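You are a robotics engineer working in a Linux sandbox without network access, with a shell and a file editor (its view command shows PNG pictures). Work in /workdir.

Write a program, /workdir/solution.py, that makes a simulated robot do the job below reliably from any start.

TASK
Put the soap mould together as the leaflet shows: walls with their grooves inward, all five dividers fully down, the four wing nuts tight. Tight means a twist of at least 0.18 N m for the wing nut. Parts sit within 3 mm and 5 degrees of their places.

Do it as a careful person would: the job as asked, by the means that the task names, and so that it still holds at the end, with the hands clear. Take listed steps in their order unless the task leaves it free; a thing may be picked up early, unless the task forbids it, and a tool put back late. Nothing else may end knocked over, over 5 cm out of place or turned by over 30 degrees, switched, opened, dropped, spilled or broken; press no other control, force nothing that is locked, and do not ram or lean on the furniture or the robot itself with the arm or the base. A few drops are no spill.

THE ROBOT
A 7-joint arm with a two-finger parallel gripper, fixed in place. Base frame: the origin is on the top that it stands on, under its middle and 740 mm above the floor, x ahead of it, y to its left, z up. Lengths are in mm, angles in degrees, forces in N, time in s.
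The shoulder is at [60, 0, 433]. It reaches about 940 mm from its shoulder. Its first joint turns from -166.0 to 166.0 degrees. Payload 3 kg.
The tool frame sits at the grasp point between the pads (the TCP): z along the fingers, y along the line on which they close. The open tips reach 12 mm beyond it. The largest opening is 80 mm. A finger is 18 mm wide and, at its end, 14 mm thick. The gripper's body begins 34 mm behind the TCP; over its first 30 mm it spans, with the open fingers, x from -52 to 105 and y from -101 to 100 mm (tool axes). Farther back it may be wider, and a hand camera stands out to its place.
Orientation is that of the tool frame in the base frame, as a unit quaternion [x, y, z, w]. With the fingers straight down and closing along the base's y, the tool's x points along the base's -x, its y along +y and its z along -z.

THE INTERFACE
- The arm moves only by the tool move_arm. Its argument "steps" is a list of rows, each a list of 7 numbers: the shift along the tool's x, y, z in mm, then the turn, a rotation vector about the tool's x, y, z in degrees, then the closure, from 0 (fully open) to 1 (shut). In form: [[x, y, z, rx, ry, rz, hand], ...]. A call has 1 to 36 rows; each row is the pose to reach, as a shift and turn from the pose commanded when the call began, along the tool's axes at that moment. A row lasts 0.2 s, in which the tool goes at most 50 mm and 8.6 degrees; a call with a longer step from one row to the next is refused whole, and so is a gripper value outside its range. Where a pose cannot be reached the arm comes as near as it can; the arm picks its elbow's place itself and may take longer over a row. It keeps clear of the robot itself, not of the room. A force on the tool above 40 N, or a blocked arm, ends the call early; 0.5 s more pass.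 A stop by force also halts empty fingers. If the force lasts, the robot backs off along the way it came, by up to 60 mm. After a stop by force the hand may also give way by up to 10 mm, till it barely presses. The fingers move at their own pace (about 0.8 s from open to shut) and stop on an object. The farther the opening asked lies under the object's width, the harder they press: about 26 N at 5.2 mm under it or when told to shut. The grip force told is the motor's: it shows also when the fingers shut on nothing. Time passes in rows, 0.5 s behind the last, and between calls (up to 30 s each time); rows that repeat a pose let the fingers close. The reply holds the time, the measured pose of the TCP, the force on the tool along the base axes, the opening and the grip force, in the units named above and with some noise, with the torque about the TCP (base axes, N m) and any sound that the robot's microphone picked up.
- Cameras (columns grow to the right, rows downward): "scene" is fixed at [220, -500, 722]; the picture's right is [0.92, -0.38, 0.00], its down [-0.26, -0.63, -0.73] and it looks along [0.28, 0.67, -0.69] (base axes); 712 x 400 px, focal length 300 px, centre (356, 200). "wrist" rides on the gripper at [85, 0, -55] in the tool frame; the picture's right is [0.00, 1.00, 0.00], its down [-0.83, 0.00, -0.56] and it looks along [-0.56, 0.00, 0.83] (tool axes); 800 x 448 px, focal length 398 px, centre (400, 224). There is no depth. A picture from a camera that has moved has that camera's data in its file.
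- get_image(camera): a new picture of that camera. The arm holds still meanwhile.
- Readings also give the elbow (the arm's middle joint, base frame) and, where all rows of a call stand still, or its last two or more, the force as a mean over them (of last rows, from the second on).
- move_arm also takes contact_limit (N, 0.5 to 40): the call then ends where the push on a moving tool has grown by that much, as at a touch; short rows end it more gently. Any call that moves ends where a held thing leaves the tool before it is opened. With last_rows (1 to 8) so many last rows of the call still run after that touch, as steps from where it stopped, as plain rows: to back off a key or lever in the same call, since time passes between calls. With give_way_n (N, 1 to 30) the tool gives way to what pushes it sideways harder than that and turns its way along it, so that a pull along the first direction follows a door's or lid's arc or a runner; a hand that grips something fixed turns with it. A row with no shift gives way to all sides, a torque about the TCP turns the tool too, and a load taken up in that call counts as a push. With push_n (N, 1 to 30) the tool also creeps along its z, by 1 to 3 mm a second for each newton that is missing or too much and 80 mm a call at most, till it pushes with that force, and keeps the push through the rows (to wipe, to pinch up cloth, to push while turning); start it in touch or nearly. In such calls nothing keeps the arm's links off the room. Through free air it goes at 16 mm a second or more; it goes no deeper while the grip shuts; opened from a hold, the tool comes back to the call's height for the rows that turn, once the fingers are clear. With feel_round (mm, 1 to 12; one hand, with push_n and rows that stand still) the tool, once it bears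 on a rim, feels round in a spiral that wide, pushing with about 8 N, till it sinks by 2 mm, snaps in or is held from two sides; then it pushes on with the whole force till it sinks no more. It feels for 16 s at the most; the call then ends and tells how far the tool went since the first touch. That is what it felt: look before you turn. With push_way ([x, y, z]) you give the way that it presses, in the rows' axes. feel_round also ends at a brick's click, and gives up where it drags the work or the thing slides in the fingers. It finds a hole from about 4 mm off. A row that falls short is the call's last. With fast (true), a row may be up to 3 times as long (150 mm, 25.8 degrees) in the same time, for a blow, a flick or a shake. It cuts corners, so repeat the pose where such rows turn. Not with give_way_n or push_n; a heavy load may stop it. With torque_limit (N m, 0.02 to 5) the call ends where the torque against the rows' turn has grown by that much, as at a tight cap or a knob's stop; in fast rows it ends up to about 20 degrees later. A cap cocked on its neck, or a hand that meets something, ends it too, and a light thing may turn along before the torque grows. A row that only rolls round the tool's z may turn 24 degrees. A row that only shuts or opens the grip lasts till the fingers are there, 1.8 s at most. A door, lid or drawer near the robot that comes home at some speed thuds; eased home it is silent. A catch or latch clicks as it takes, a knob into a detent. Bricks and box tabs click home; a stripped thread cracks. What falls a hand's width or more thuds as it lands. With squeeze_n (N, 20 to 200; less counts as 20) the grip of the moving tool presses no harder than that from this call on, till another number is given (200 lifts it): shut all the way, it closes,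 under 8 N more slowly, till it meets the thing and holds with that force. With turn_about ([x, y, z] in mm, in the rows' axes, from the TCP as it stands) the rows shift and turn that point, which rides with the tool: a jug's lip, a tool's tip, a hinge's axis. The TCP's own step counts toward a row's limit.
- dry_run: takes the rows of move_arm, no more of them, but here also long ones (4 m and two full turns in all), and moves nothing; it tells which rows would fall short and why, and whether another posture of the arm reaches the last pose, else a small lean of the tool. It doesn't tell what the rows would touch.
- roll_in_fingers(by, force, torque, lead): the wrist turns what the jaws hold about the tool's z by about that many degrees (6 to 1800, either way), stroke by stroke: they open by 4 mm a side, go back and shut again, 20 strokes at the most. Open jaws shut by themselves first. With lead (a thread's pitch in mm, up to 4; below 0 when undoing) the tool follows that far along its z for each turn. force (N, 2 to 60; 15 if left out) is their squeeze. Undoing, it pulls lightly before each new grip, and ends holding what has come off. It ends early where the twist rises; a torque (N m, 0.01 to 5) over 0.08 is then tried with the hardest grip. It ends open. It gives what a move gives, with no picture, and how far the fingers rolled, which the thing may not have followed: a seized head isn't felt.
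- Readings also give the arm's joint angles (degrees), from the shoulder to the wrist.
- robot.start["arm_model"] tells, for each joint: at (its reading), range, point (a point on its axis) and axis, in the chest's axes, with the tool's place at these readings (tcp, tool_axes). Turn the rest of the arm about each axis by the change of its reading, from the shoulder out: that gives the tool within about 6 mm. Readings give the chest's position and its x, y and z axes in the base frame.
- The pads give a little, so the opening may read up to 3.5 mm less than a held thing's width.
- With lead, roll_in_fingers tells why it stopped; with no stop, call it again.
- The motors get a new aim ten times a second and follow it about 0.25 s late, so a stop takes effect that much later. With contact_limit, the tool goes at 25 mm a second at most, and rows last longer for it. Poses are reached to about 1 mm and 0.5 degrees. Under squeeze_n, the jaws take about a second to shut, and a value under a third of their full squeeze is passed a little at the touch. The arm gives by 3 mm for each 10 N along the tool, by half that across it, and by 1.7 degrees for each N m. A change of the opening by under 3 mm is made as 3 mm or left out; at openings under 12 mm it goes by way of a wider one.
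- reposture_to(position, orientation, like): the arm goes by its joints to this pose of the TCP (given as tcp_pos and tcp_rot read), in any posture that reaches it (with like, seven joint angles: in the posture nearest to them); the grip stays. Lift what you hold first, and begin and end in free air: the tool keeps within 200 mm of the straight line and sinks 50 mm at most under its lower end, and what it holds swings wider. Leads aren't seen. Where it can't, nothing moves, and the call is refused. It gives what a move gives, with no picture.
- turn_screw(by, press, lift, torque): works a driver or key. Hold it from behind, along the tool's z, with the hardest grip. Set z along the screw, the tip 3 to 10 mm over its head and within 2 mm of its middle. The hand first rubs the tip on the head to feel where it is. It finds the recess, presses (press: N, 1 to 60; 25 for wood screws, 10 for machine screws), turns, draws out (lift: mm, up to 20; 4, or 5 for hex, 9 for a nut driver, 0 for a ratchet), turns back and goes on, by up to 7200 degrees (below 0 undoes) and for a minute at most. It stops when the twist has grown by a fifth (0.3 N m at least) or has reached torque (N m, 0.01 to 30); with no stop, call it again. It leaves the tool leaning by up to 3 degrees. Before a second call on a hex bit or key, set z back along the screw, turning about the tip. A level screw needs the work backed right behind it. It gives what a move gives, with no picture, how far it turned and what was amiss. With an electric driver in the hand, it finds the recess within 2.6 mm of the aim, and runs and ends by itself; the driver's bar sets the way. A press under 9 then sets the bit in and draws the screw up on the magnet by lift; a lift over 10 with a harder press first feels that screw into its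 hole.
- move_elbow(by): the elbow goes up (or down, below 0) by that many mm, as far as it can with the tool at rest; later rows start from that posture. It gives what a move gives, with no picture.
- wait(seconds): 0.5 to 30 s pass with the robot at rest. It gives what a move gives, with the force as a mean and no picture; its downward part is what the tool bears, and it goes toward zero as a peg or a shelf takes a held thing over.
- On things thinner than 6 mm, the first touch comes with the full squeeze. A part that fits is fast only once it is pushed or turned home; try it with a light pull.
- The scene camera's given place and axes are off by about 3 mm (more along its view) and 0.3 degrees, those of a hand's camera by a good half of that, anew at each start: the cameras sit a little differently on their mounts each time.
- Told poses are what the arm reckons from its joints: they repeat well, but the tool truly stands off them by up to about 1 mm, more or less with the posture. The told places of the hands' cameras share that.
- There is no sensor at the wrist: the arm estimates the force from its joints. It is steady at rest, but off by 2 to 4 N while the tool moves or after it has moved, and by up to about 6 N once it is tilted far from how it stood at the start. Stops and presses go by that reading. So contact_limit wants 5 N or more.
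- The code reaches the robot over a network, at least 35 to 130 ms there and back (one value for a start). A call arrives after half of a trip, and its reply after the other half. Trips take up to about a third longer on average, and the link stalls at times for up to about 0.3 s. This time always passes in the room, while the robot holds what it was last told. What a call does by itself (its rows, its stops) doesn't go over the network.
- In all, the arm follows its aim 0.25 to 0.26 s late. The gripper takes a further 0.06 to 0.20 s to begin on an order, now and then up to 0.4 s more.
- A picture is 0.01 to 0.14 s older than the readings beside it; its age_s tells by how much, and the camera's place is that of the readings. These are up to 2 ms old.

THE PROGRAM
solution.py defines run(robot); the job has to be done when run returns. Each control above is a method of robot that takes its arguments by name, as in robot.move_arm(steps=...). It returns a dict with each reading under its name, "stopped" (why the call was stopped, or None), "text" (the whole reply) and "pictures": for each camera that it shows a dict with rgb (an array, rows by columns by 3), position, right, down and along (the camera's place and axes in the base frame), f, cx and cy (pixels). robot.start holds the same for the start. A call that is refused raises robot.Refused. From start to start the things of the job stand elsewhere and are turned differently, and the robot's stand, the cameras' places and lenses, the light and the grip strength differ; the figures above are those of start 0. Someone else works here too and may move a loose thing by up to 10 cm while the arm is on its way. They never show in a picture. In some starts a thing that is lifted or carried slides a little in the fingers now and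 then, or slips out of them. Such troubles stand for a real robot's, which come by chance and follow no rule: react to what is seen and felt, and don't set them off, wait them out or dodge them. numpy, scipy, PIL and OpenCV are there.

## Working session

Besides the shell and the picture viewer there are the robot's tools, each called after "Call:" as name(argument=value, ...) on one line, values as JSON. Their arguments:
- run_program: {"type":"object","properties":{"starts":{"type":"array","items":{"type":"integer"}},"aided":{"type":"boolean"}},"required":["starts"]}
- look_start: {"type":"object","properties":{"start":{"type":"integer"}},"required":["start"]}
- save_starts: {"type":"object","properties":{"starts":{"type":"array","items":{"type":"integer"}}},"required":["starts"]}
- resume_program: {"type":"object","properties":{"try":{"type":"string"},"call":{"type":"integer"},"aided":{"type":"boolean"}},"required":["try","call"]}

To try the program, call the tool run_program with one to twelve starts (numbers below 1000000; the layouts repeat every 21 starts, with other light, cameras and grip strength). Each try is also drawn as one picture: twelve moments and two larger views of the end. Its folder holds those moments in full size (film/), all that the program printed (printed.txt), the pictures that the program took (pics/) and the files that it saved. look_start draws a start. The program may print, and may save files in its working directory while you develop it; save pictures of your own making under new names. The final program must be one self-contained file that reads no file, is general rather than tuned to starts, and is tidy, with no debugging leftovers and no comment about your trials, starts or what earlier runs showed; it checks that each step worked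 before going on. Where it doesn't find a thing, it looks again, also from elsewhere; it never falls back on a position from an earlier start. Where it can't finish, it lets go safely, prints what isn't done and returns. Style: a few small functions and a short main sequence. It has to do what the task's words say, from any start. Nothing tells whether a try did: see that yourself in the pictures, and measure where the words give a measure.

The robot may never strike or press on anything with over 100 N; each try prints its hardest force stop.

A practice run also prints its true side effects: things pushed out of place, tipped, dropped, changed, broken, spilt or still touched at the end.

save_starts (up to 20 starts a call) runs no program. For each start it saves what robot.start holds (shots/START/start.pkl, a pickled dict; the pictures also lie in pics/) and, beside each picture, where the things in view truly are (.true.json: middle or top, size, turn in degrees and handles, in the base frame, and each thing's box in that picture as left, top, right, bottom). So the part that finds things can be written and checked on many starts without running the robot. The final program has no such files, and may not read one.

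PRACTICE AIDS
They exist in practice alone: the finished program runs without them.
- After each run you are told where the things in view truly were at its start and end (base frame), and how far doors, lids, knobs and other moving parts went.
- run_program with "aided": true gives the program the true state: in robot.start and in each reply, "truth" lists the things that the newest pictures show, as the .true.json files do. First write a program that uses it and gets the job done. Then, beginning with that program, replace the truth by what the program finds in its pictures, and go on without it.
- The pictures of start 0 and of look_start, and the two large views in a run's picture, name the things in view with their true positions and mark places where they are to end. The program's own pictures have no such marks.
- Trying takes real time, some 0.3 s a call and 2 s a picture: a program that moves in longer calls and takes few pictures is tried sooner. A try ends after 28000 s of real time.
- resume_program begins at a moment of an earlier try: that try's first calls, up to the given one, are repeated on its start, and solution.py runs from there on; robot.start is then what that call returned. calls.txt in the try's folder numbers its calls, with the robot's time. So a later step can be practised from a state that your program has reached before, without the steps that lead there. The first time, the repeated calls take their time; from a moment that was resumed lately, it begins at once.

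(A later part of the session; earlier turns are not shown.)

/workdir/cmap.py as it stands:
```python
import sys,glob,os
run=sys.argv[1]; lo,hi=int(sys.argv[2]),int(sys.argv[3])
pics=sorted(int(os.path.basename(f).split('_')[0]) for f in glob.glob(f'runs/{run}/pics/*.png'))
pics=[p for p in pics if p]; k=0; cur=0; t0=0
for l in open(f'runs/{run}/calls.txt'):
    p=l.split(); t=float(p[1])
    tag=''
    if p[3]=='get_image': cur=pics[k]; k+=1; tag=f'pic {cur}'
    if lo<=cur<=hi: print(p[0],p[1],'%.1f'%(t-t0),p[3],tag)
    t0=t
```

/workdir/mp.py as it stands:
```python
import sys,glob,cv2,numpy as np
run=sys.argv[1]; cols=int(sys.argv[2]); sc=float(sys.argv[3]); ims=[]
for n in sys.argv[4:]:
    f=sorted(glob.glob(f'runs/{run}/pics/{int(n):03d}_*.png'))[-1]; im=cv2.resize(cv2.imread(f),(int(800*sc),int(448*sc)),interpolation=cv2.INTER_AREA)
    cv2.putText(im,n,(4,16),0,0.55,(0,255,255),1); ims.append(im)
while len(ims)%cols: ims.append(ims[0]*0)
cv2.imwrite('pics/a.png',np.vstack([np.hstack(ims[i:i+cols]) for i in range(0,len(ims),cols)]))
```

```bash
cd /workdir && sed -n '1695,1738p;1886,2118p' solution.py; python mp.py 065_start122 5 0.4 39 67 103 107 111 115 119 140 144 148 152 167 201 205 209 222 240 244 263 277 281 285 309 338 358 && cp pics/a.png pics/s122_a.png
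```

```text
            arm.shunned.append(tool)
            arm.go(shift(*-2 * unit(way)) @ shift(z=6) @ arm.pose, lifted(arm.pose, bench.cruise))
            survey(bench)
            return True
    return False


def seat_under(bench, kind, part):
    """The free seat in which a loose part already sits, having dropped there; or None."""
    corners = kind.shape.corners
    for seat, yaw in itertools.product(bench.free_seats(kind), (0,) if kind.is_wall else (0, 180)):
        if abs(carry(inv(bench.base.pose @ seat @ turn(z=yaw)) @ part.pose, corners) - corners).max() < 2:
            return seat
    return None


def place(bench, kind):
    """Puts one part of this kind in its place."""
    for _ in range(7):
        parts = sorted((part for part in bench.loose if part.shape is kind.shape),
                       key=lambda part: norm(part.middle - bench.base.middle))
        parts = [part for part in parts if stage(part.pose) == 1] or parts
        for part in parts:
            plan = approach(bench, kind, part)
            seat = seat_under(bench, kind, part)
            if plan and seat is not None:
                bench.loose.remove(part)
                return check_seated(bench, kind, seat)
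            if plan:
                take(bench, kind, part, plan[0])
                insert(bench, kind, plan[1])
                return check_seated(bench, kind, plan[1])
        parts.sort(key=lambda part: -tilt(part.pose))
        if not any(step(bench, kind, part) for step in (turn_over, nudge) for part in parts):
            break
    raise Trouble(f"a {kind.name} is missing or cannot be gripped")


# ---------------------------------------------------------------- wing nuts

WING_TIPS = np.array([0.0, 0.0, 11.5])
WING_SPAN = 32.0




def turn_up(bench, nut, tool):
    """Takes a nut and sets it down on a free spot, standing if the hand can lean far enough."""
    pinch(bench, nut, tool, 44, True)
    pose = standing_place(bench, nut)
    pose = lying_place(bench, nut, bench.arm.opening > WING_SPAN - 4) if pose is None else pose
    carry_low(bench, shift(z=20) @ pose @ bench.held.grip)
    return set_down(bench, pose)


def stand_nut(bench, nut):
    """Turns the nut until it stands where it can be taken from above; returns it so, or None if it is out of reach."""
    for _ in range(7):
        if not look_at_nut(bench, nut):
            raise Trouble("a wing nut is not where it was")
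        if upright_pinch(bench, nut) is not None:
            return nut
        tool = some_pinch(bench, nut)
        if tool is None:
            return None
        nut = turn_up(bench, nut, tool)
    raise Trouble("a wing nut does not stand up")


def stand_nuts(bench):
    """Stands the nuts up while the walls are not yet in the hand's way."""
    for nut in sorted(bench.nuts, key=lambda nut: -carry(inv(bench.board), nut.middle)[1]):
        if upright_pinch(bench, nut) is None:
            stand_nut(bench, nut)


# ---------------------------------------------------------------- screwing

STROKE_END = 30.0
GRIP_HEIGHT = 15.5
NUDGES = box((0, -2.5, 2.5), (0, -2.5, 2.5), (0, -1.5))  # how screwing may have shifted and turned the mould


class Spindle:
    """Poses of the tool on a stud's axis, by the angle that the arm's last joint has turned."""

    def __init__(self, bench, stud):
        self.arm, self.place = bench.arm, carry(bench.base.pose, (*stud, WALL_HEIGHT + GRIP_HEIGHT))
        self.side, self.angle = bearing(self.place), STROKE_END - 180

    def pose(self, angle):
        return shift(*self.place) @ turn(z=self.side - angle) @ DOWN

    def spin(self, angle, step, **options):
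        """Turns the tool to that angle at the height where it is."""
        angles = np.linspace(self.angle, angle, int(abs(angle - self.angle) / step) + 2)[1:]
        rise = shift(z=self.arm.aim[2, 3] - self.place[2])
        stopped = self.arm.follow([rise @ self.pose(between) for between in angles], **options)
        middle = (self.angle + angle) / 2
        self.angle = middle + as_row(inv(self.pose(middle)) @ self.arm.pose)[5]
        return stopped


def start_nut(bench, stud):
    """Sets the held nut over the stud and starts it on the thread."""
    arm, held = bench.arm, bench.held
    spindle = Spindle(bench, stud)
    yaw = heading(spindle.pose(spindle.angle) @ inv(held.grip)) - heading(bench.base.pose)
    seat = shift(*stud) @ turn(z=yaw)
    beside = bench.base.pose @ shift(0.45 * stud[0], 0, STUD_HEIGHT + 8) @ seat @ held.grip
    corner = carry(bench.base.pose, (1.45 * stud[0], carry(inv(bench.base.pose), arm.pose[:3, 3])[1], 0))
    if arm.reaches(beside):
        carry_low(bench, beside, [corner[:2]])
    for attempt in range(10):
        hover(bench, seat, STUD_HEIGHT + 8, see_nut)
        top = bench.base.pose @ shift(z=STUD_HEIGHT) @ spiral(attempt) @ seat @ held.grip
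        arm.settle(shift(z=3) @ top, tolerance=0.3)
        arm.line(shift(z=-9) @ top, step=2, contact_limit=6)
        if arm.pose[2, 3] < top[2, 3] - 3.5:
            break
    else:
        raise Trouble("a wing nut does not go on its stud")
    nut = arm.pose @ inv(held.grip)
    arm.follow([nut @ turn(z=-angle) @ held.grip for angle in range(8, 161, 8)], push_n=4)
    bench.held = None
    bench.seated.append((NUT, inv(bench.base.pose) @ arm.pose @ inv(held.grip)))
    arm.jaws(44)
    arm.go(shift(z=30) @ arm.aim)


def nut_on(bench, stud):
    """Looks at the nut on a stud; returns its pose on the base."""
    arm, spindle = bench.arm, Spindle(bench, stud)
    others = [(shape, pose) for shape, pose in bench.seated if shape is not NUT or norm(pose[:2, 3] - stud) > 10]
    for side, angle in enumerate((0, -90, -150)):
        if side or norm(arm.pose[:2, 3] - spindle.place[:2]) > 10:
            arm.travel(shift(z=40) @ spindle.pose(angle))
        view, old = arm.look(), bench.base.pose
        poses = [old @ shift(*stud) @ shift(x, y) @ turn(z=yaw) @ inv(shift(*stud)) for x, y, yaw in NUDGES]
        if bench.refit_mould([view]) < 0.52 and bench.refit_mould([view], poses=poses) < 0.36:
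            bench.base.pose = old
            raise Trouble("the mould is not where it was")
        mould = [bench.base] + [Thing(shape, bench.base.pose @ pose) for shape, pose in others]
        nut, score = nut_on_stud(bench, stud, [view], mould)
        if score > 0.36:
            bench.seated = others + [(NUT, inv(bench.base.pose) @ nut.pose)]
            return bench.seated[-1][1]
    bench.seated = others
    raise Trouble("a wing nut is not on its stud")


def feels_tight(spindle):
    """Turns on in small steps, until the twist is clearly high or clearly low."""
    twists = []
    while spindle.angle < STROKE_END + 70:
        spindle.spin(spindle.angle + 4, 5)
        twists.append(spindle.arm.reply["torque"][2])
        if len(twists) > 1 and (np.mean(twists[-2:]) < 0.17 or np.mean(twists[-2:]) > 0.6):
            break
        if len(twists) > 3 and np.mean(twists[-4:]) > 0.42:
            break
    return len(twists) > 1 and np.mean(twists[-2:]) > 0.33


def tighten(bench, stud):
    """Screws the nut down by half turns, with the fingers across its boss and between its wings."""
    arm, nut = bench.arm, nut_on(bench, stud)
    spindle = Spindle(bench, stud)
    phase = (spindle.side - heading(bench.base.pose @ nut) - STROKE_END) % 180 + STROKE_END - 180
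    arm.travel(shift(z=30) @ spindle.pose(phase), 0)
    arm.go(spindle.pose(phase), contact_limit=8)
    spindle.angle = phase
    for _ in range(24):
        arm.jaws(0)
        if not 9 < arm.opening < 16:
            raise Trouble("the fingers missed a wing nut on its stud")
        tight = False
        while not tight and spindle.angle < STROKE_END - 2:
            tight = spindle.spin(STROKE_END, 10, torque_limit=0.35) and feels_tight(spindle)
        arm.jaws(42)
        if tight:
            return arm.go(shift(z=30) @ arm.aim)
        arm.checked(spindle.spin(spindle.angle - 180, 22))
    raise Trouble("a wing nut does not get tight")


def fasten(bench, stud):
    """Puts a wing nut on the stud and tightens it."""
    if not bench.has_nut(stud):
        place = carry(bench.base.pose, (*stud, 0))
        nuts = sorted(bench.nuts, key=lambda nut: norm(nut.middle - place) + tilt(nut.pose) * 5)
        nut = next(filter(None, (stand_nut(bench, nut) for nut in nuts)), None)
        if nut is None:
            raise Trouble("a wing nut is missing or out of reach")
        pinch(bench, nut, upright_pinch(bench, nut), 44, False)
        start_nut(bench, stud)
    tighten(bench, stud)
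    if nut_on(bench, stud)[2, 3] > WALL_HEIGHT + 2:
        raise Trouble("a wing nut is not down on the wall")


# ---------------------------------------------------------------- the job

def put_away(bench):
    """Sets down what the hand still holds."""
    arm, held = bench.arm, bench.held
    arm.line(lifted(arm.pose, 170))
    if held.shape is NUT:
        pose = lying_place(bench, Thing(NUT, arm.pose @ inv(held.grip)), False)
        arm.travel(shift(z=115) @ pose @ held.grip)
        set_down(bench, pose)
    else:
        put_aside(bench, next(kind for kind in KINDS if kind.shape is held.shape))


def let_go(bench):
    """Frees the hand and lifts it clear; a thing for which no free spot is found is lowered till it rests."""
    arm = bench.arm
    if bench.held and arm.opening > 1:
        try:
            put_away(bench)
        except Trouble:
            arm.line(shift(z=BOARD_TOP - arm.pose[2, 3]) @ arm.pose, step=5, contact_limit=8)
    if bench.held and bench.held.shape is not NUT:  # it may still stand under the hand, even on its end
        part = Thing(bench.held.shape, arm.pose @ inv(bench.held.grip))
        bench.unsure.append(Thing(part.shape, shift(z=BOARD_TOP - part.bounds[0][2]) @ part.pose))
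    bench.held = None
    arm.jaws(max(arm.opening + 12, 80 * (1 - arm.closure)))
    arm.line(lifted(arm.pose, bench.cruise + 55))


def persist(bench, step, *arguments):
    """Does a step; after a mishap it looks over the bench and begins the step anew. Returns whether it worked."""
    for _ in range(8):
        try:
            if bench.muddled:
                let_go(bench)
                survey(bench)
                bench.muddled = False
            step(bench, *arguments)
            return True
        except (Trouble, bench.arm.robot.Refused) as trouble:
            bench.muddled, bench.trouble = True, trouble
    return False


def look_over(bench):
    """Checks from above that all parts still sit in their places."""
    views = bench.look_round(bench.base.middle, 340, 2)
    bench.refit_mould(views)
    parts = bench.mould
    scores = [support(part, views, parts, 3) for part in parts]
    if min(scores) < 0.15:
        raise Trouble("a part is no longer in its place")


def assemble(bench):
    """Takes the leaflet's steps in their order; returns what is left undone."""
    persist(bench, stand_nuts)
    for index, kind in enumerate(KINDS):
        while bench.free_seats(kind):
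            if not persist(bench, place, kind):
                return [f"the {kind.name}s" for kind in KINDS[index:]] + ["the wing nuts"]
    loose = sum(not persist(bench, fasten, stud) for stud in (STUDS[0], STUDS[3], STUDS[1], STUDS[2]))
    if loose:
        return [f"{loose} of the wing nuts"]
    return [] if persist(bench, look_over) else ["the last check"]


def run(robot):
    bench = Bench(Arm(robot))
    undone = assemble(bench)
    try:
        let_go(bench)
    except (Trouble, robot.Refused) as trouble:
        print(f"The hand is not clear: {trouble}.")
    print(f"Not done: {', '.join(undone)} ({bench.trouble})." if undone else "The mould is together.")Traceback (most recent call last):
  File "/workdir/mp.py", line 4, in <module>
    f=sorted(glob.glob(f'runs/{run}/pics/{int(n):03d}_*.png'))[-1]; im=cv2.resize(cv2.imread(f),(int(800*sc),int(448*sc)),interpolation=cv2.INTER_AREA)
      ~~~~~~~~~~~~~~~~~~~~~~~~~~~~~~~~~~~~~~~~~~~~~~~~~~~~~~~~^^^^
IndexError: list index out of range
```

```bash
cd /workdir && python cmap.py 065_start122 0 2000 | grep pic | awk '{printf "%s:%d ", $6, $2}'
```

```text
5:3 7:5 10:9 12:11 14:13 17:14 19:16 23:23 26:27 28:29 32:35 35:66 39:72 42:76 47:85 62:103 65:105 67:107 69:108 71:110 75:117 77:120 80:122 83:128 86:160 89:166 93:170 96:181 99:187 103:191 110:204 112:206 115:209 117:211 119:212 123:219 125:223 127:225 131:231 134:262 137:268 140:273 144:283 147:289 150:293 157:311 165:322 167:324 169:326 171:328 173:329 177:337 180:341 182:343 185:349 188:380 192:390 194:393 197:403 201:410 205:420 213:437 215:439 217:441 220:443 222:445 226:452 228:456 230:458 233:464 236:495 240:504 242:507 244:517 249:523 253:534 261:550 263:552 266:555 268:556 270:558 273:565 275:569 277:571 280:577 283:608 286:614 289:619 295:630 309:648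 311:650 313:652 315:653 317:655 320:662 322:666 324:668 327:674 330:707 333:713 336:722 338:731 341:736 343:740 346:750 350:758 352:762 358:776 360:779 362:780 364:782 366:784 370:791 372:794 374:796 377:802 380:834 383:842 385:845 387:855 391:862 395:872 398:882 401:890 403:893 405:903 408:909 413:920 417:932 420:940 422:943 427:951 442:976 446:984 448:987 452:995 469:1032 473:1038 476:1042 478:1047 481:1055 483:1059 489:1071 504:1097 506:1099 509:1102 512:1105 515:1108 518:1115 520:1118 522:1120 525:1126 528:1158 531:1165 534:1169 540:1190 547:1203 549:1206 555:1216 559:1222 567:1236 569:1239 575:1249 578:1253 585:1267 587:1270 593:1279 596:1284 605:1304 607:1307 613:1316 618:1324 625:1338 627:1341 633:1349 636:1354 644:1367 646:1369 653:1377 659:1387 667:1397 670:1400 677:1414 679:1416 688:1428 692:1433 699:1446 701:1449 707:1458 710:1463 717:1476 719:1478 726:1488 728:1491 732:1498 736:1508 742:1519 751:1537 759:1549 824:1689 827:1694 831:1701 834:1706 841:1724 857:1756 860:1763 863:1767 869:1781 883:1805 885:1807 887:1809 889:1810 891:1812 895:1820 897:1824 899:1826 902:1832 905:1863 908:1869 911:1874 914:1886 917:1891 919:1895 921:1906 924:1913 926:1917 928:1926 932:1933 937:1945 939:1955 943:1962 946:1970 948:1981 951:1990 953:1994 956:2003 959:2008 961:2011 964:2023 968:2031 971:2036 978:2054 994:2078 997:2085 1001:2095 1005:2105 1014:2120 1018:2124 1024:2135 1084:2272 1087:2277 1090:2283 1093:2288 1099:2298 1114:2322 1118:2329 1120:2332 1125:2342 1135:2364 1143:2376 1204:2516 1210:2525 1212:2527 1214:2529 1216:2531 1218:2533 1222:2541 1224:2544 1227:2546 1230:2552 1232:2584 1235:2590 1238:2594 1241:2605 1244:2611 1246:2614 1252:2626 1254:2628 1257:2631 1259:2633 1261:2635 1264:2642 1266:2645 1268:2647 1271:2653 1274:2685 1277:2693 1279:2696 1281:2706 1285:2713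 1289:2724 1295:2735 1297:2738 1299:2739 1302:2742 1304:2744 1307:2751 1309:2755 1311:2756 1314:2762 1316:2794 1320:2803 1322:2806 1324:2816 1328:2823 1333:2833 1339:2846 1341:2848 1344:2851 1346:2853 1348:2854 1351:2861 1353:2865 1355:2867 1358:2873 1360:2904 1363:2910 1366:2915 1369:2925 1372:2931 1375:2935 1377:2945 1380:2951 1383:2956 1388:2968 1396:2979 1398:2981 1401:2984 1404:2987 1406:2988 1409:2995 1411:2999 1413:3001 1416:3007 1418:3038 1421:3044 1424:3049 1427:3060 1430:3067 1432:3071 1436:3082 1451:3105 1454:3111 1458:3122 1464:3132 1480:3159 1483:3165 1485:3168 1490:3182 1505:3211 1508:3217 1510:3219 1514:3228 1531:3261 1534:3269 1536:3273 1540:3279 1549:3297 1554:3302 1563:3314 1622:3458 1625:3470 1629:3476 
```

```bash
cd /workdir && python mp.py 065_start122 5 0.4 42 47 96 99 103 110 144 147 150 157 165 205 213 249 253 261 289 295 309 350 352 358 391 395 398 417 420 427 442 446 && cp pics/a.png pics/s122_a.png; python mp.py 065_start122 5 0.4 857 860 863 869 883 914 917 919 921 924 937 939 943 946 948 964 968 971 978 994 1135 1143 1204 1210 1241 1289 1328 1369 1427 1430 && cp pics/a.png pics/s122_b.png
```

```text
(no output)
```

View /workdir/pics/s122_a.png

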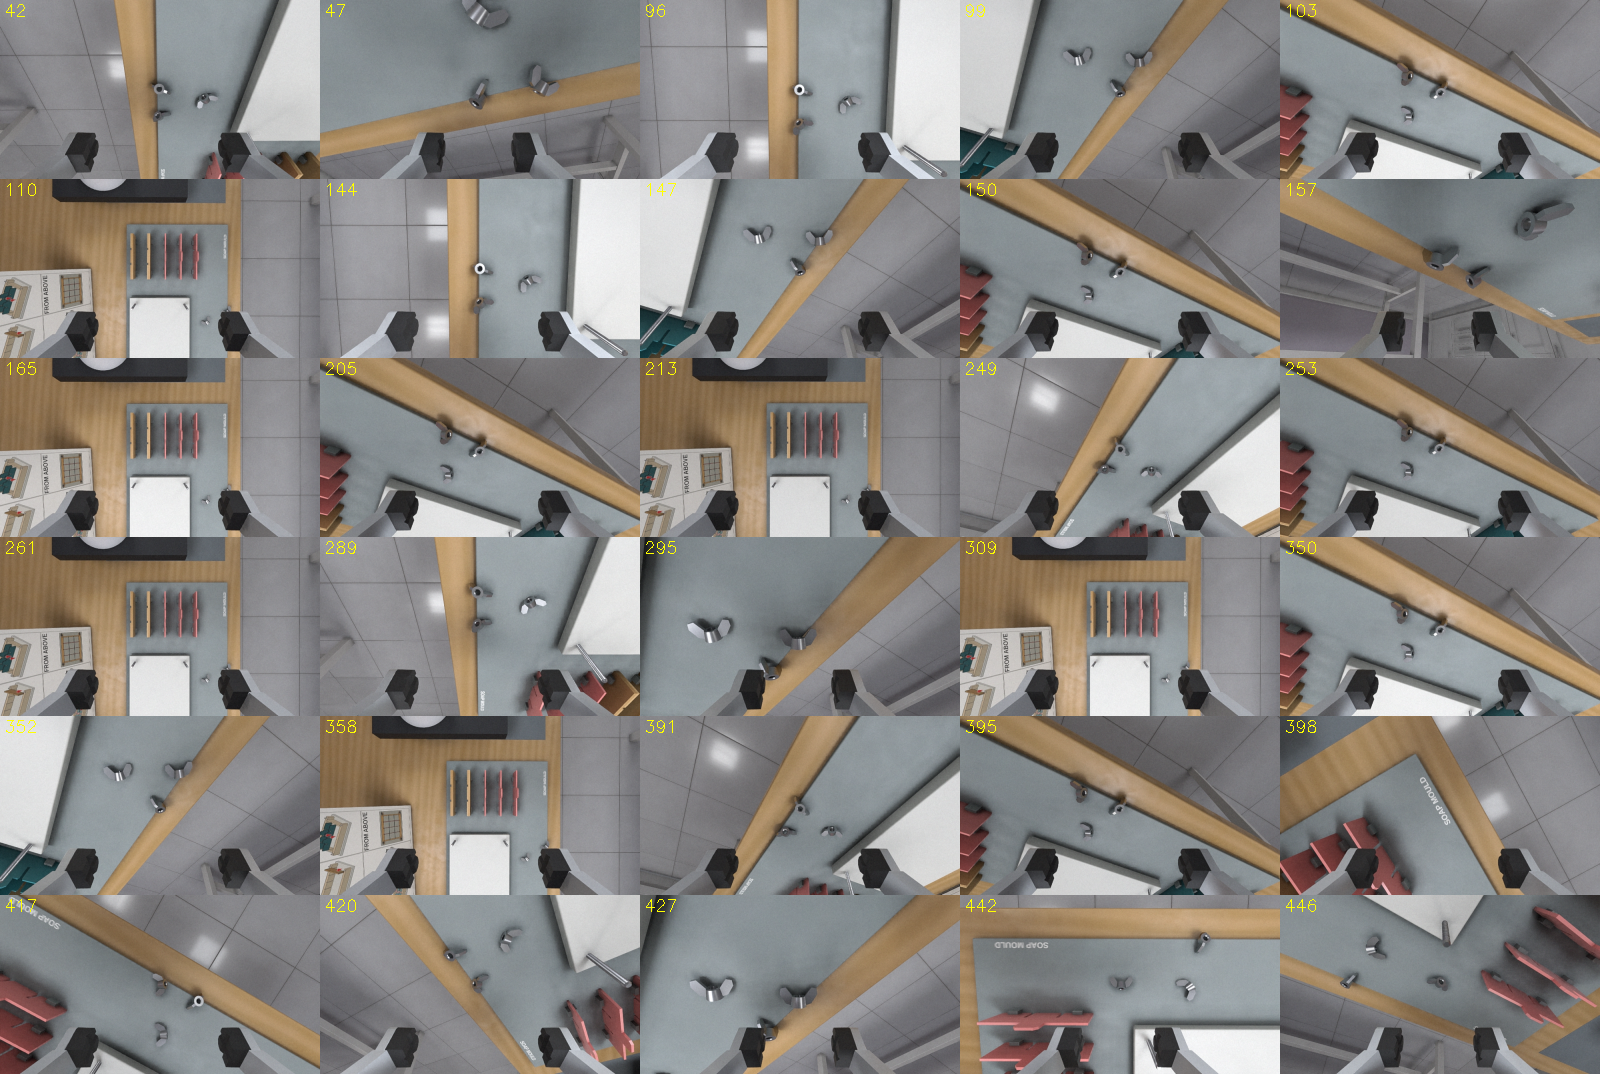

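View /workdir/pics/s122_b.png

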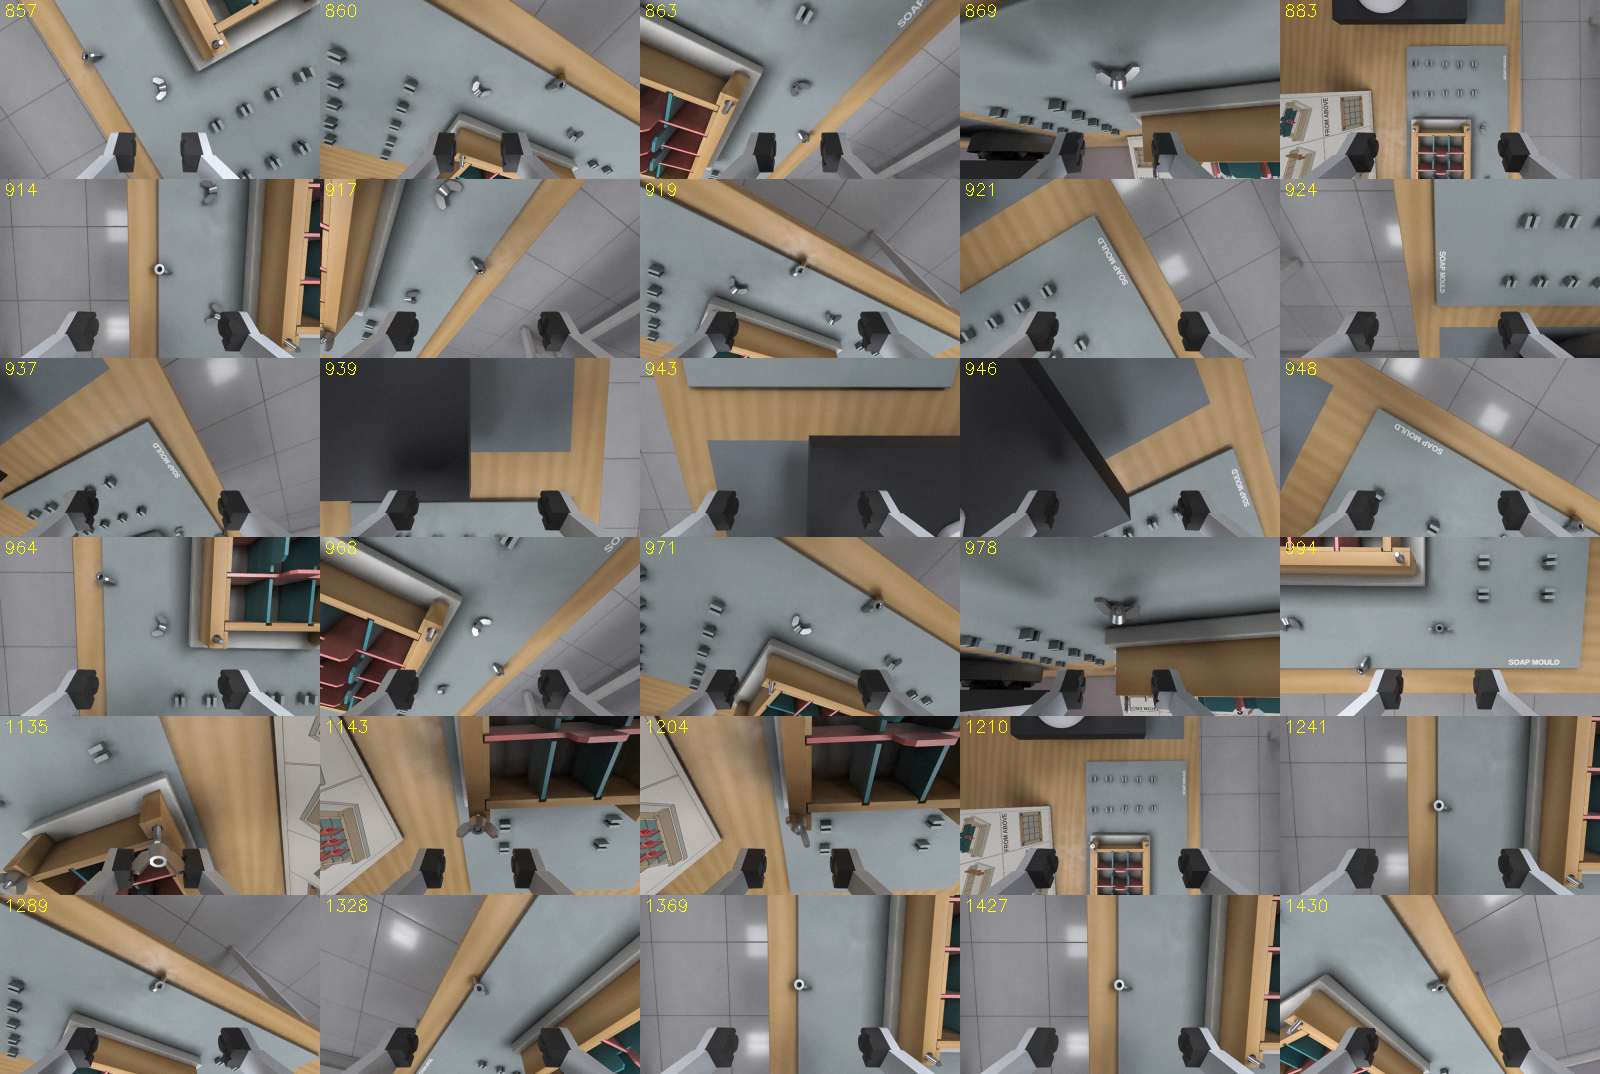

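```bash
cd /workdir && for s in 123 124 125 126 127 128 130 131 132 133; do echo "== $s"; python cmap.py 065_start$s 0 2000 | awk '{ if ($5=="pic") last=$6; if ($3>24) printf "gap%s@%s(pic %s) ", $3, $2, last }'; echo; done; for s in 124 133 132; do echo "== $s"; python cmap.py 065_start$s 0 2000 | grep pic | awk '{printf "%s:%d ", $6, $2}'; echo; done
```

```text
== 123
gap31.5@72.0(pic 33) 
== 124
gap31.6@70.4(pic 33) gap30.6@729.1(pic 422) 
== 125
gap31.8@69.6(pic 33) gap26.4@1448.4(pic 775) 
== 126
gap31.9@70.4(pic 34) gap27.2@1412.9(pic 753) 
== 127
gap32.0@69.7(pic 32) 
== 128
gap33.4@70.1(pic 33) gap33.8@205.2(pic 102) gap28.2@243.8(pic 112) gap33.6@397.5(pic 192) gap25.0@432.8(pic 202) gap33.6@545.5(pic 254) gap33.5@681.4(pic 312) gap26.6@718.4(pic 322) gap33.5@1222.8(pic 579) gap31.0@1271.6(pic 594) gap31.3@1397.0(pic 656) gap31.4@1707.4(pic 828) 
== 130
gap31.4@69.7(pic 33) gap31.9@268.1(pic 136) 
== 131
gap32.3@67.9(pic 32) gap31.3@360.6(pic 200) 
== 132
gap31.6@68.3(pic 32) gap25.2@1479.3(pic 804) 
== 133
gap31.5@66.2(pic 33) gap29.9@471.7(pic 275) 
== 124
5:3 7:6 10:10 12:12 14:14 17:15 19:17 24:26 27:30 29:32 33:38 36:70 40:76 44:81 52:97 72:126 76:132 78:135 87:154 105:179 108:185 113:196 116:201 120:209 124:214 130:225 149:259 153:265 155:269 157:274 161:280 164:284 172:302 188:327 193:334 197:345 202:360 205:368 208:372 212:379 228:401 231:407 233:411 238:419 257:458 261:466 263:469 269:485 277:499 279:502 288:515 293:523 304:547 306:550 314:559 322:568 329:576 334:582 344:594 350:602 359:611 370:624 379:635 388:644 392:651 402:670 405:672 407:674 409:676 411:678 415:686 417:690 419:692 422:698 428:737 436:751 438:754 447:766 457:780 460:783 467:798 469:801 477:812 480:817 487:831 489:835 494:843 497:847 506:862 508:865 516:876 519:881 526:895 528:898 539:911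 542:915 549:929 551:931 556:940 559:945 567:959 569:962 577:974 580:979 587:993 589:995 600:1009 602:1012 605:1018 608:1022 613:1029 623:1052 628:1056 636:1069 699:1218 702:1223 705:1229 708:1234 716:1252 726:1274 732:1281 736:1285 742:1292 747:1297 756:1310 815:1449 818:1455 821:1461 824:1466 828:1476 837:1495 843:1505 909:1650 912:1656 915:1662 917:1666 921:1676 930:1692 939:1706 997:1847 1000:1853 1003:1859 
== 133
5:3 7:4 10:8 12:10 14:11 17:13 19:15 24:23 27:26 29:28 33:34 36:66 40:72 43:76 49:86 67:107 71:113 74:117 80:127 97:149 102:156 107:166 114:183 132:209 135:215 137:218 144:233 162:263 165:270 168:274 175:290 193:315 197:324 200:328 205:338 221:361 225:367 229:377 235:388 255:415 257:417 260:420 262:421 264:423 268:430 270:434 272:435 275:441 278:471 282:480 284:484 288:492 309:533 312:540 314:544 316:548 320:554 323:558 329:575 350:618 353:623 355:626 358:632 361:638 364:642 371:657 386:679 391:686 395:697 399:711 401:716 403:720 409:730 425:756 429:762 431:764 436:777 452:807 455:812 457:816 462:830 469:844 472:847 482:861 485:866 494:886 496:889 502:898 505:901 512:915 514:918 521:928 524:933 532:947 534:950 540:959 543:963 550:976 552:978 558:987 561:991 569:1004 571:1007 576:1015 579:1019 586:1032 588:1034 594:1044 597:1049 605:1062 607:1065 612:1073 615:1077 622:1091 624:1093 634:1106 637:1110 640:1117 642:1119 647:1129 657:1150 665:1162 731:1308 735:1314 738:1319 741:1324 746:1335 753:1345 755:1347 761:1358 818:1491 822:1498 825:1504 828:1508 835:1523 845:1546 851:1551 857:1562 919:1701 922:1707 926:1716 928:1719 932:1726 941:1744 945:1748 952:1759 1009:1894 1012:1899 1015:1905 
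== 132
5:4 7:6 10:9 12:11 14:13 17:15 19:17 23:24 26:28 28:30 32:36 35:68 40:75 45:81 53:96 78:141 82:149 84:152 88:159 93:169 95:172 100:180 116:201 121:208 125:218 130:233 134:241 136:245 140:252 157:277 160:282 163:286 167:295 186:331 189:335 191:339 194:346 197:353 200:357 205:365 222:392 225:395 227:399 231:408 247:436 252:443 255:448 261:464 269:478 271:481 277:490 281:497 292:519 294:522 301:530 307:538 319:554 322:557 329:572 332:575 337:584 340:589 347:604 350:607 356:616 359:620 366:634 368:637 378:649 381:654 388:668 390:671 398:681 401:685 408:699 410:702 417:711 420:716 427:730 429:733 434:742 437:747 445:761 447:764 459:779 461:782 466:791 468:794 472:803 482:825 487:830 505:852 565:991 568:997 571:1003 573:1006 577:1012 584:1023 586:1025 592:1031 598:1037 603:1043 607:1047 620:1065 681:1202 685:1209 688:1217 690:1221 694:1229 703:1246 709:1256 766:1392 769:1397 772:1404 774:1407 780:1419 786:1427 788:1429 790:1431 792:1432 794:1434 797:1441 799:1445 801:1447 804:1454 806:1479 809:1487 811:1489 816:1496 824:1513 830:1519 835:1525 841:1531 846:1537 856:1551 914:1692 918:1699 921:1705 
```

```bash
cd /workdir && python mp.py 065_start124 5 0.4 350 359 370 379 388 392 402 415 419 428 436 438 447 457 460 && cp pics/a.png pics/s124.png; python mp.py 065_start133 5 0.4 221 225 229 235 255 270 275 282 284 288 309 323 329 350 353 && cp pics/a.png pics/s133.png; python mp.py 065_start132 5 0.4 769 772 774 780 786 799 804 809 816 824 && cp pics/a.png pics/s132.png; python -c "
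import cv2,numpy as np
cv2.imwrite('pics/s_all.png',np.vstack([cv2.imread(f'pics/s{s}.png') for s in (124,133,132)]))"; python cmap.py 065_start128 0 2000 | grep pic | awk '{printf "%s:%d ", $6, $2}'
```

```text
5:3 7:5 10:9 12:11 14:13 17:15 19:16 24:24 27:28 29:30 33:36 36:70 40:75 42:78 44:80 47:101 52:108 56:112 61:119 80:143 82:145 84:147 86:148 89:150 94:159 96:163 98:165 102:171 105:205 108:211 110:213 112:215 115:243 119:251 121:254 126:261 141:282 144:288 149:298 156:310 171:335 173:337 175:339 177:341 179:343 184:352 186:355 188:357 192:363 195:397 198:403 200:406 202:407 205:432 209:441 211:445 216:453 233:482 235:484 237:486 239:487 242:490 246:499 248:503 250:505 254:511 257:545 260:551 262:554 264:555 267:579 271:587 273:589 278:599 293:621 295:623 297:624 299:626 301:628 304:636 306:639 308:641 312:647 315:681 318:687 320:689 322:691 325:718 329:726 332:730 339:746 354:766 357:772 360:777 365:786 383:821 386:828 388:831 391:837 395:844 398:848 405:867 421:891 425:898 429:908 433:922 436:930 438:934 443:940 457:961 460:969 462:972 466:981 482:1012 486:1020 489:1024 491:1029 495:1038 498:1042 503:1049 518:1070 521:1076 525:1087 532:1103 539:1117 541:1119 546:1128 560:1161 562:1163 564:1165 566:1166 568:1168 572:1177 574:1181 576:1183 579:1189 582:1222 585:1228 587:1231 589:1232 591:1236 594:1240 599:1277 606:1287 610:1293 619:1310 626:1319 629:1326 636:1337 638:1339 640:1341 642:1343 644:1345 648:1353 651:1357 653:1359 656:1365 661:1404 669:1419 671:1422 677:1431 681:1439 689:1455 691:1458 698:1469 701:1473 708:1488 710:1491 715:1499 720:1507 729:1528 731:1530 741:1543 745:1549 752:1563 754:1565 760:1574 763:1578 771:1592 773:1594 782:1606 785:1611 792:1626 794:1628 802:1639 808:1648 810:1650 812:1651 814:1653 816:1655 820:1664 822:1668 824:1669 828:1676 832:1713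 833:1713 836:1718 843:1732 845:1735 851:1744 853:1746 856:1752 858:1755 863:1764 873:1785 880:1796 943:1943 947:1949 950:1955 953:1958 958:1969 966:1983 971:1988 975:1993 982:2004 1040:2141 1043:2147 1046:2153 1048:2157 1055:2172 1065:2194 1071:2201 1080:2213 1146:2356 1150:2363 1152:2368 1154:2372 1158:2380 1167:2394 1169:2396 1177:2408 1236:2545 1239:2550 1242:2556 
```

View /workdir/pics/s_all.png

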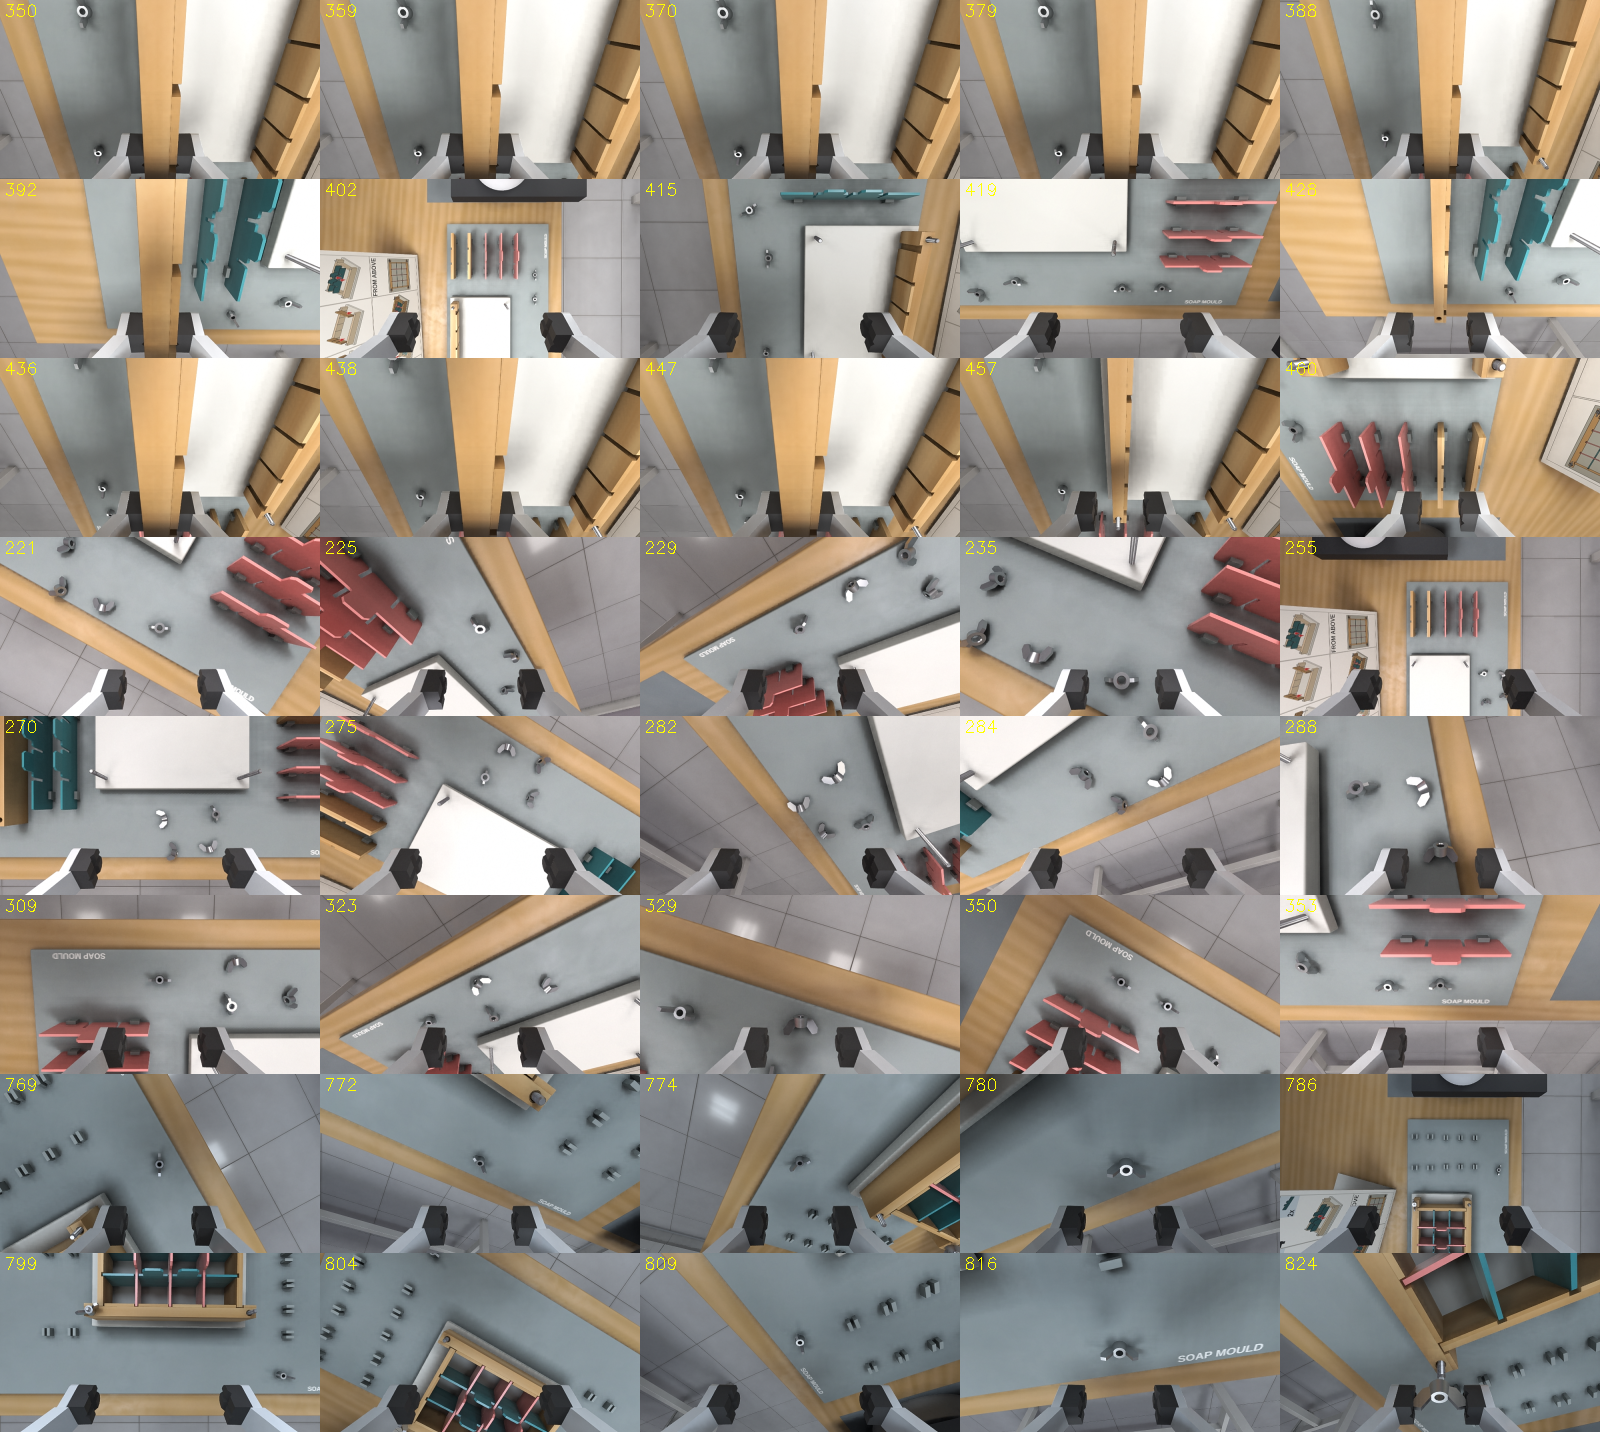

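```bash
cd /workdir && for s in 130 131; do echo "== $s"; python cmap.py 065_start$s 0 220 | grep pic | awk '{printf "%s:%d ", $6, $2}'; echo; done; python mp.py 065_start128 5 0.4 52 56 61 80 121 126 141 149 156 171 211 216 233 273 278 293 541 546 560 599 606 610 619 626 629 636 661 782 785 792 794 802 808 832 836 && cp pics/a.png pics/s128.png
```

```text
== 130
5:4 7:6 10:9 12:11 14:14 17:16 19:18 24:26 27:30 29:32 33:38 36:69 40:75 43:80 52:96 76:141 79:148 82:151 84:157 88:163 91:167 99:183 115:209 117:211 120:214 123:215 125:217 128:224 131:228 133:230 136:236 139:268 142:274 145:279 152:294 169:317 172:322 174:325 176:329 181:336 183:339 188:351 206:379 209:386 214:397 219:408 
== 131
5:3 7:5 10:9 12:11 14:13 17:15 19:16 23:23 26:27 28:29 32:35 35:67 39:73 42:78 48:87 67:110 72:117 77:127 82:141 86:147 88:151 94:161 113:188 117:195 119:199 125:208 145:244 148:252 150:254 153:259 157:268 159:272 165:281 180:302 182:304 184:306 186:307 188:309 193:317 195:321 197:323 200:329 203:360 206:368 208:372 212:378 
```

View /workdir/pics/s128.png

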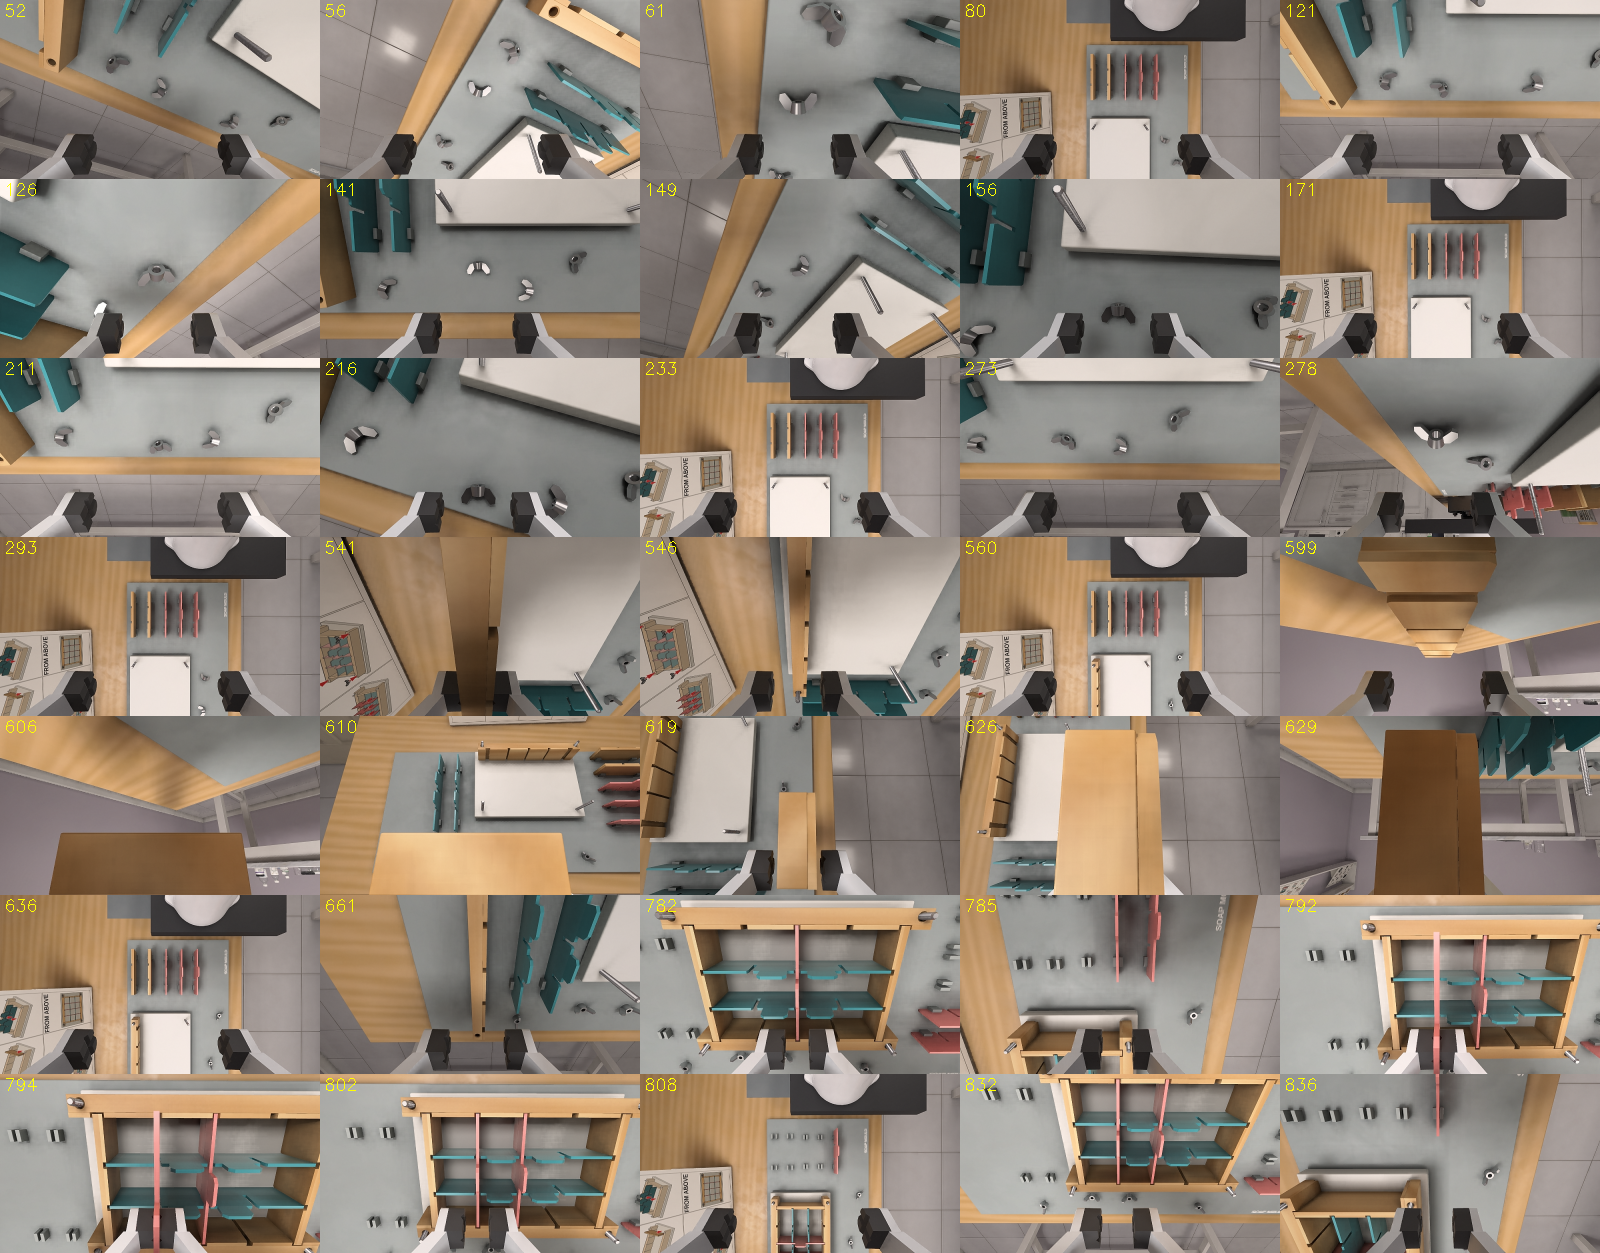

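```bash
cd /workdir && for s in 125 126; do echo "== $s"; python cmap.py 065_start$s 715 800 | grep pic | awk '{printf "%s:%d ", $6, $2}'; echo; done
python - <<'E'
import glob,os,subprocess,cv2,numpy as np
def pics(s): return sorted(int(os.path.basename(f).split('_')[0]) for f in glob.glob(f'runs/065_start{s}/pics/*.png'))
rows=[]
for s,last in ((125,775),(126,753),(130,136),(131,200)):
    p=pics(s); i=p.index(last)
    sel=p[i-13:i-7]+[p[i-2],p[i],p[i+1],p[i+3]]
    subprocess.run(['python','mp.py',f'065_start{s}','5','0.4',*map(str,sel)])
    rows.append(cv2.imread('pics/a.png'))
cv2.imwrite('pics/s_all.png',np.vstack(rows))
E
```

```text
== 125
750:1381 756:1395 758:1397 761:1399 763:1401 765:1403 768:1410 770:1413 772:1415 775:1422 778:1449 789:1463 792:1469 796:1475 799:1480 
== 126
728:1344 734:1359 736:1361 738:1362 740:1364 742:1366 745:1373 748:1377 750:1379 753:1385 756:1413 767:1427 771:1434 774:1441 776:1445 781:1451 788:1461 790:1463 795:1468 
```

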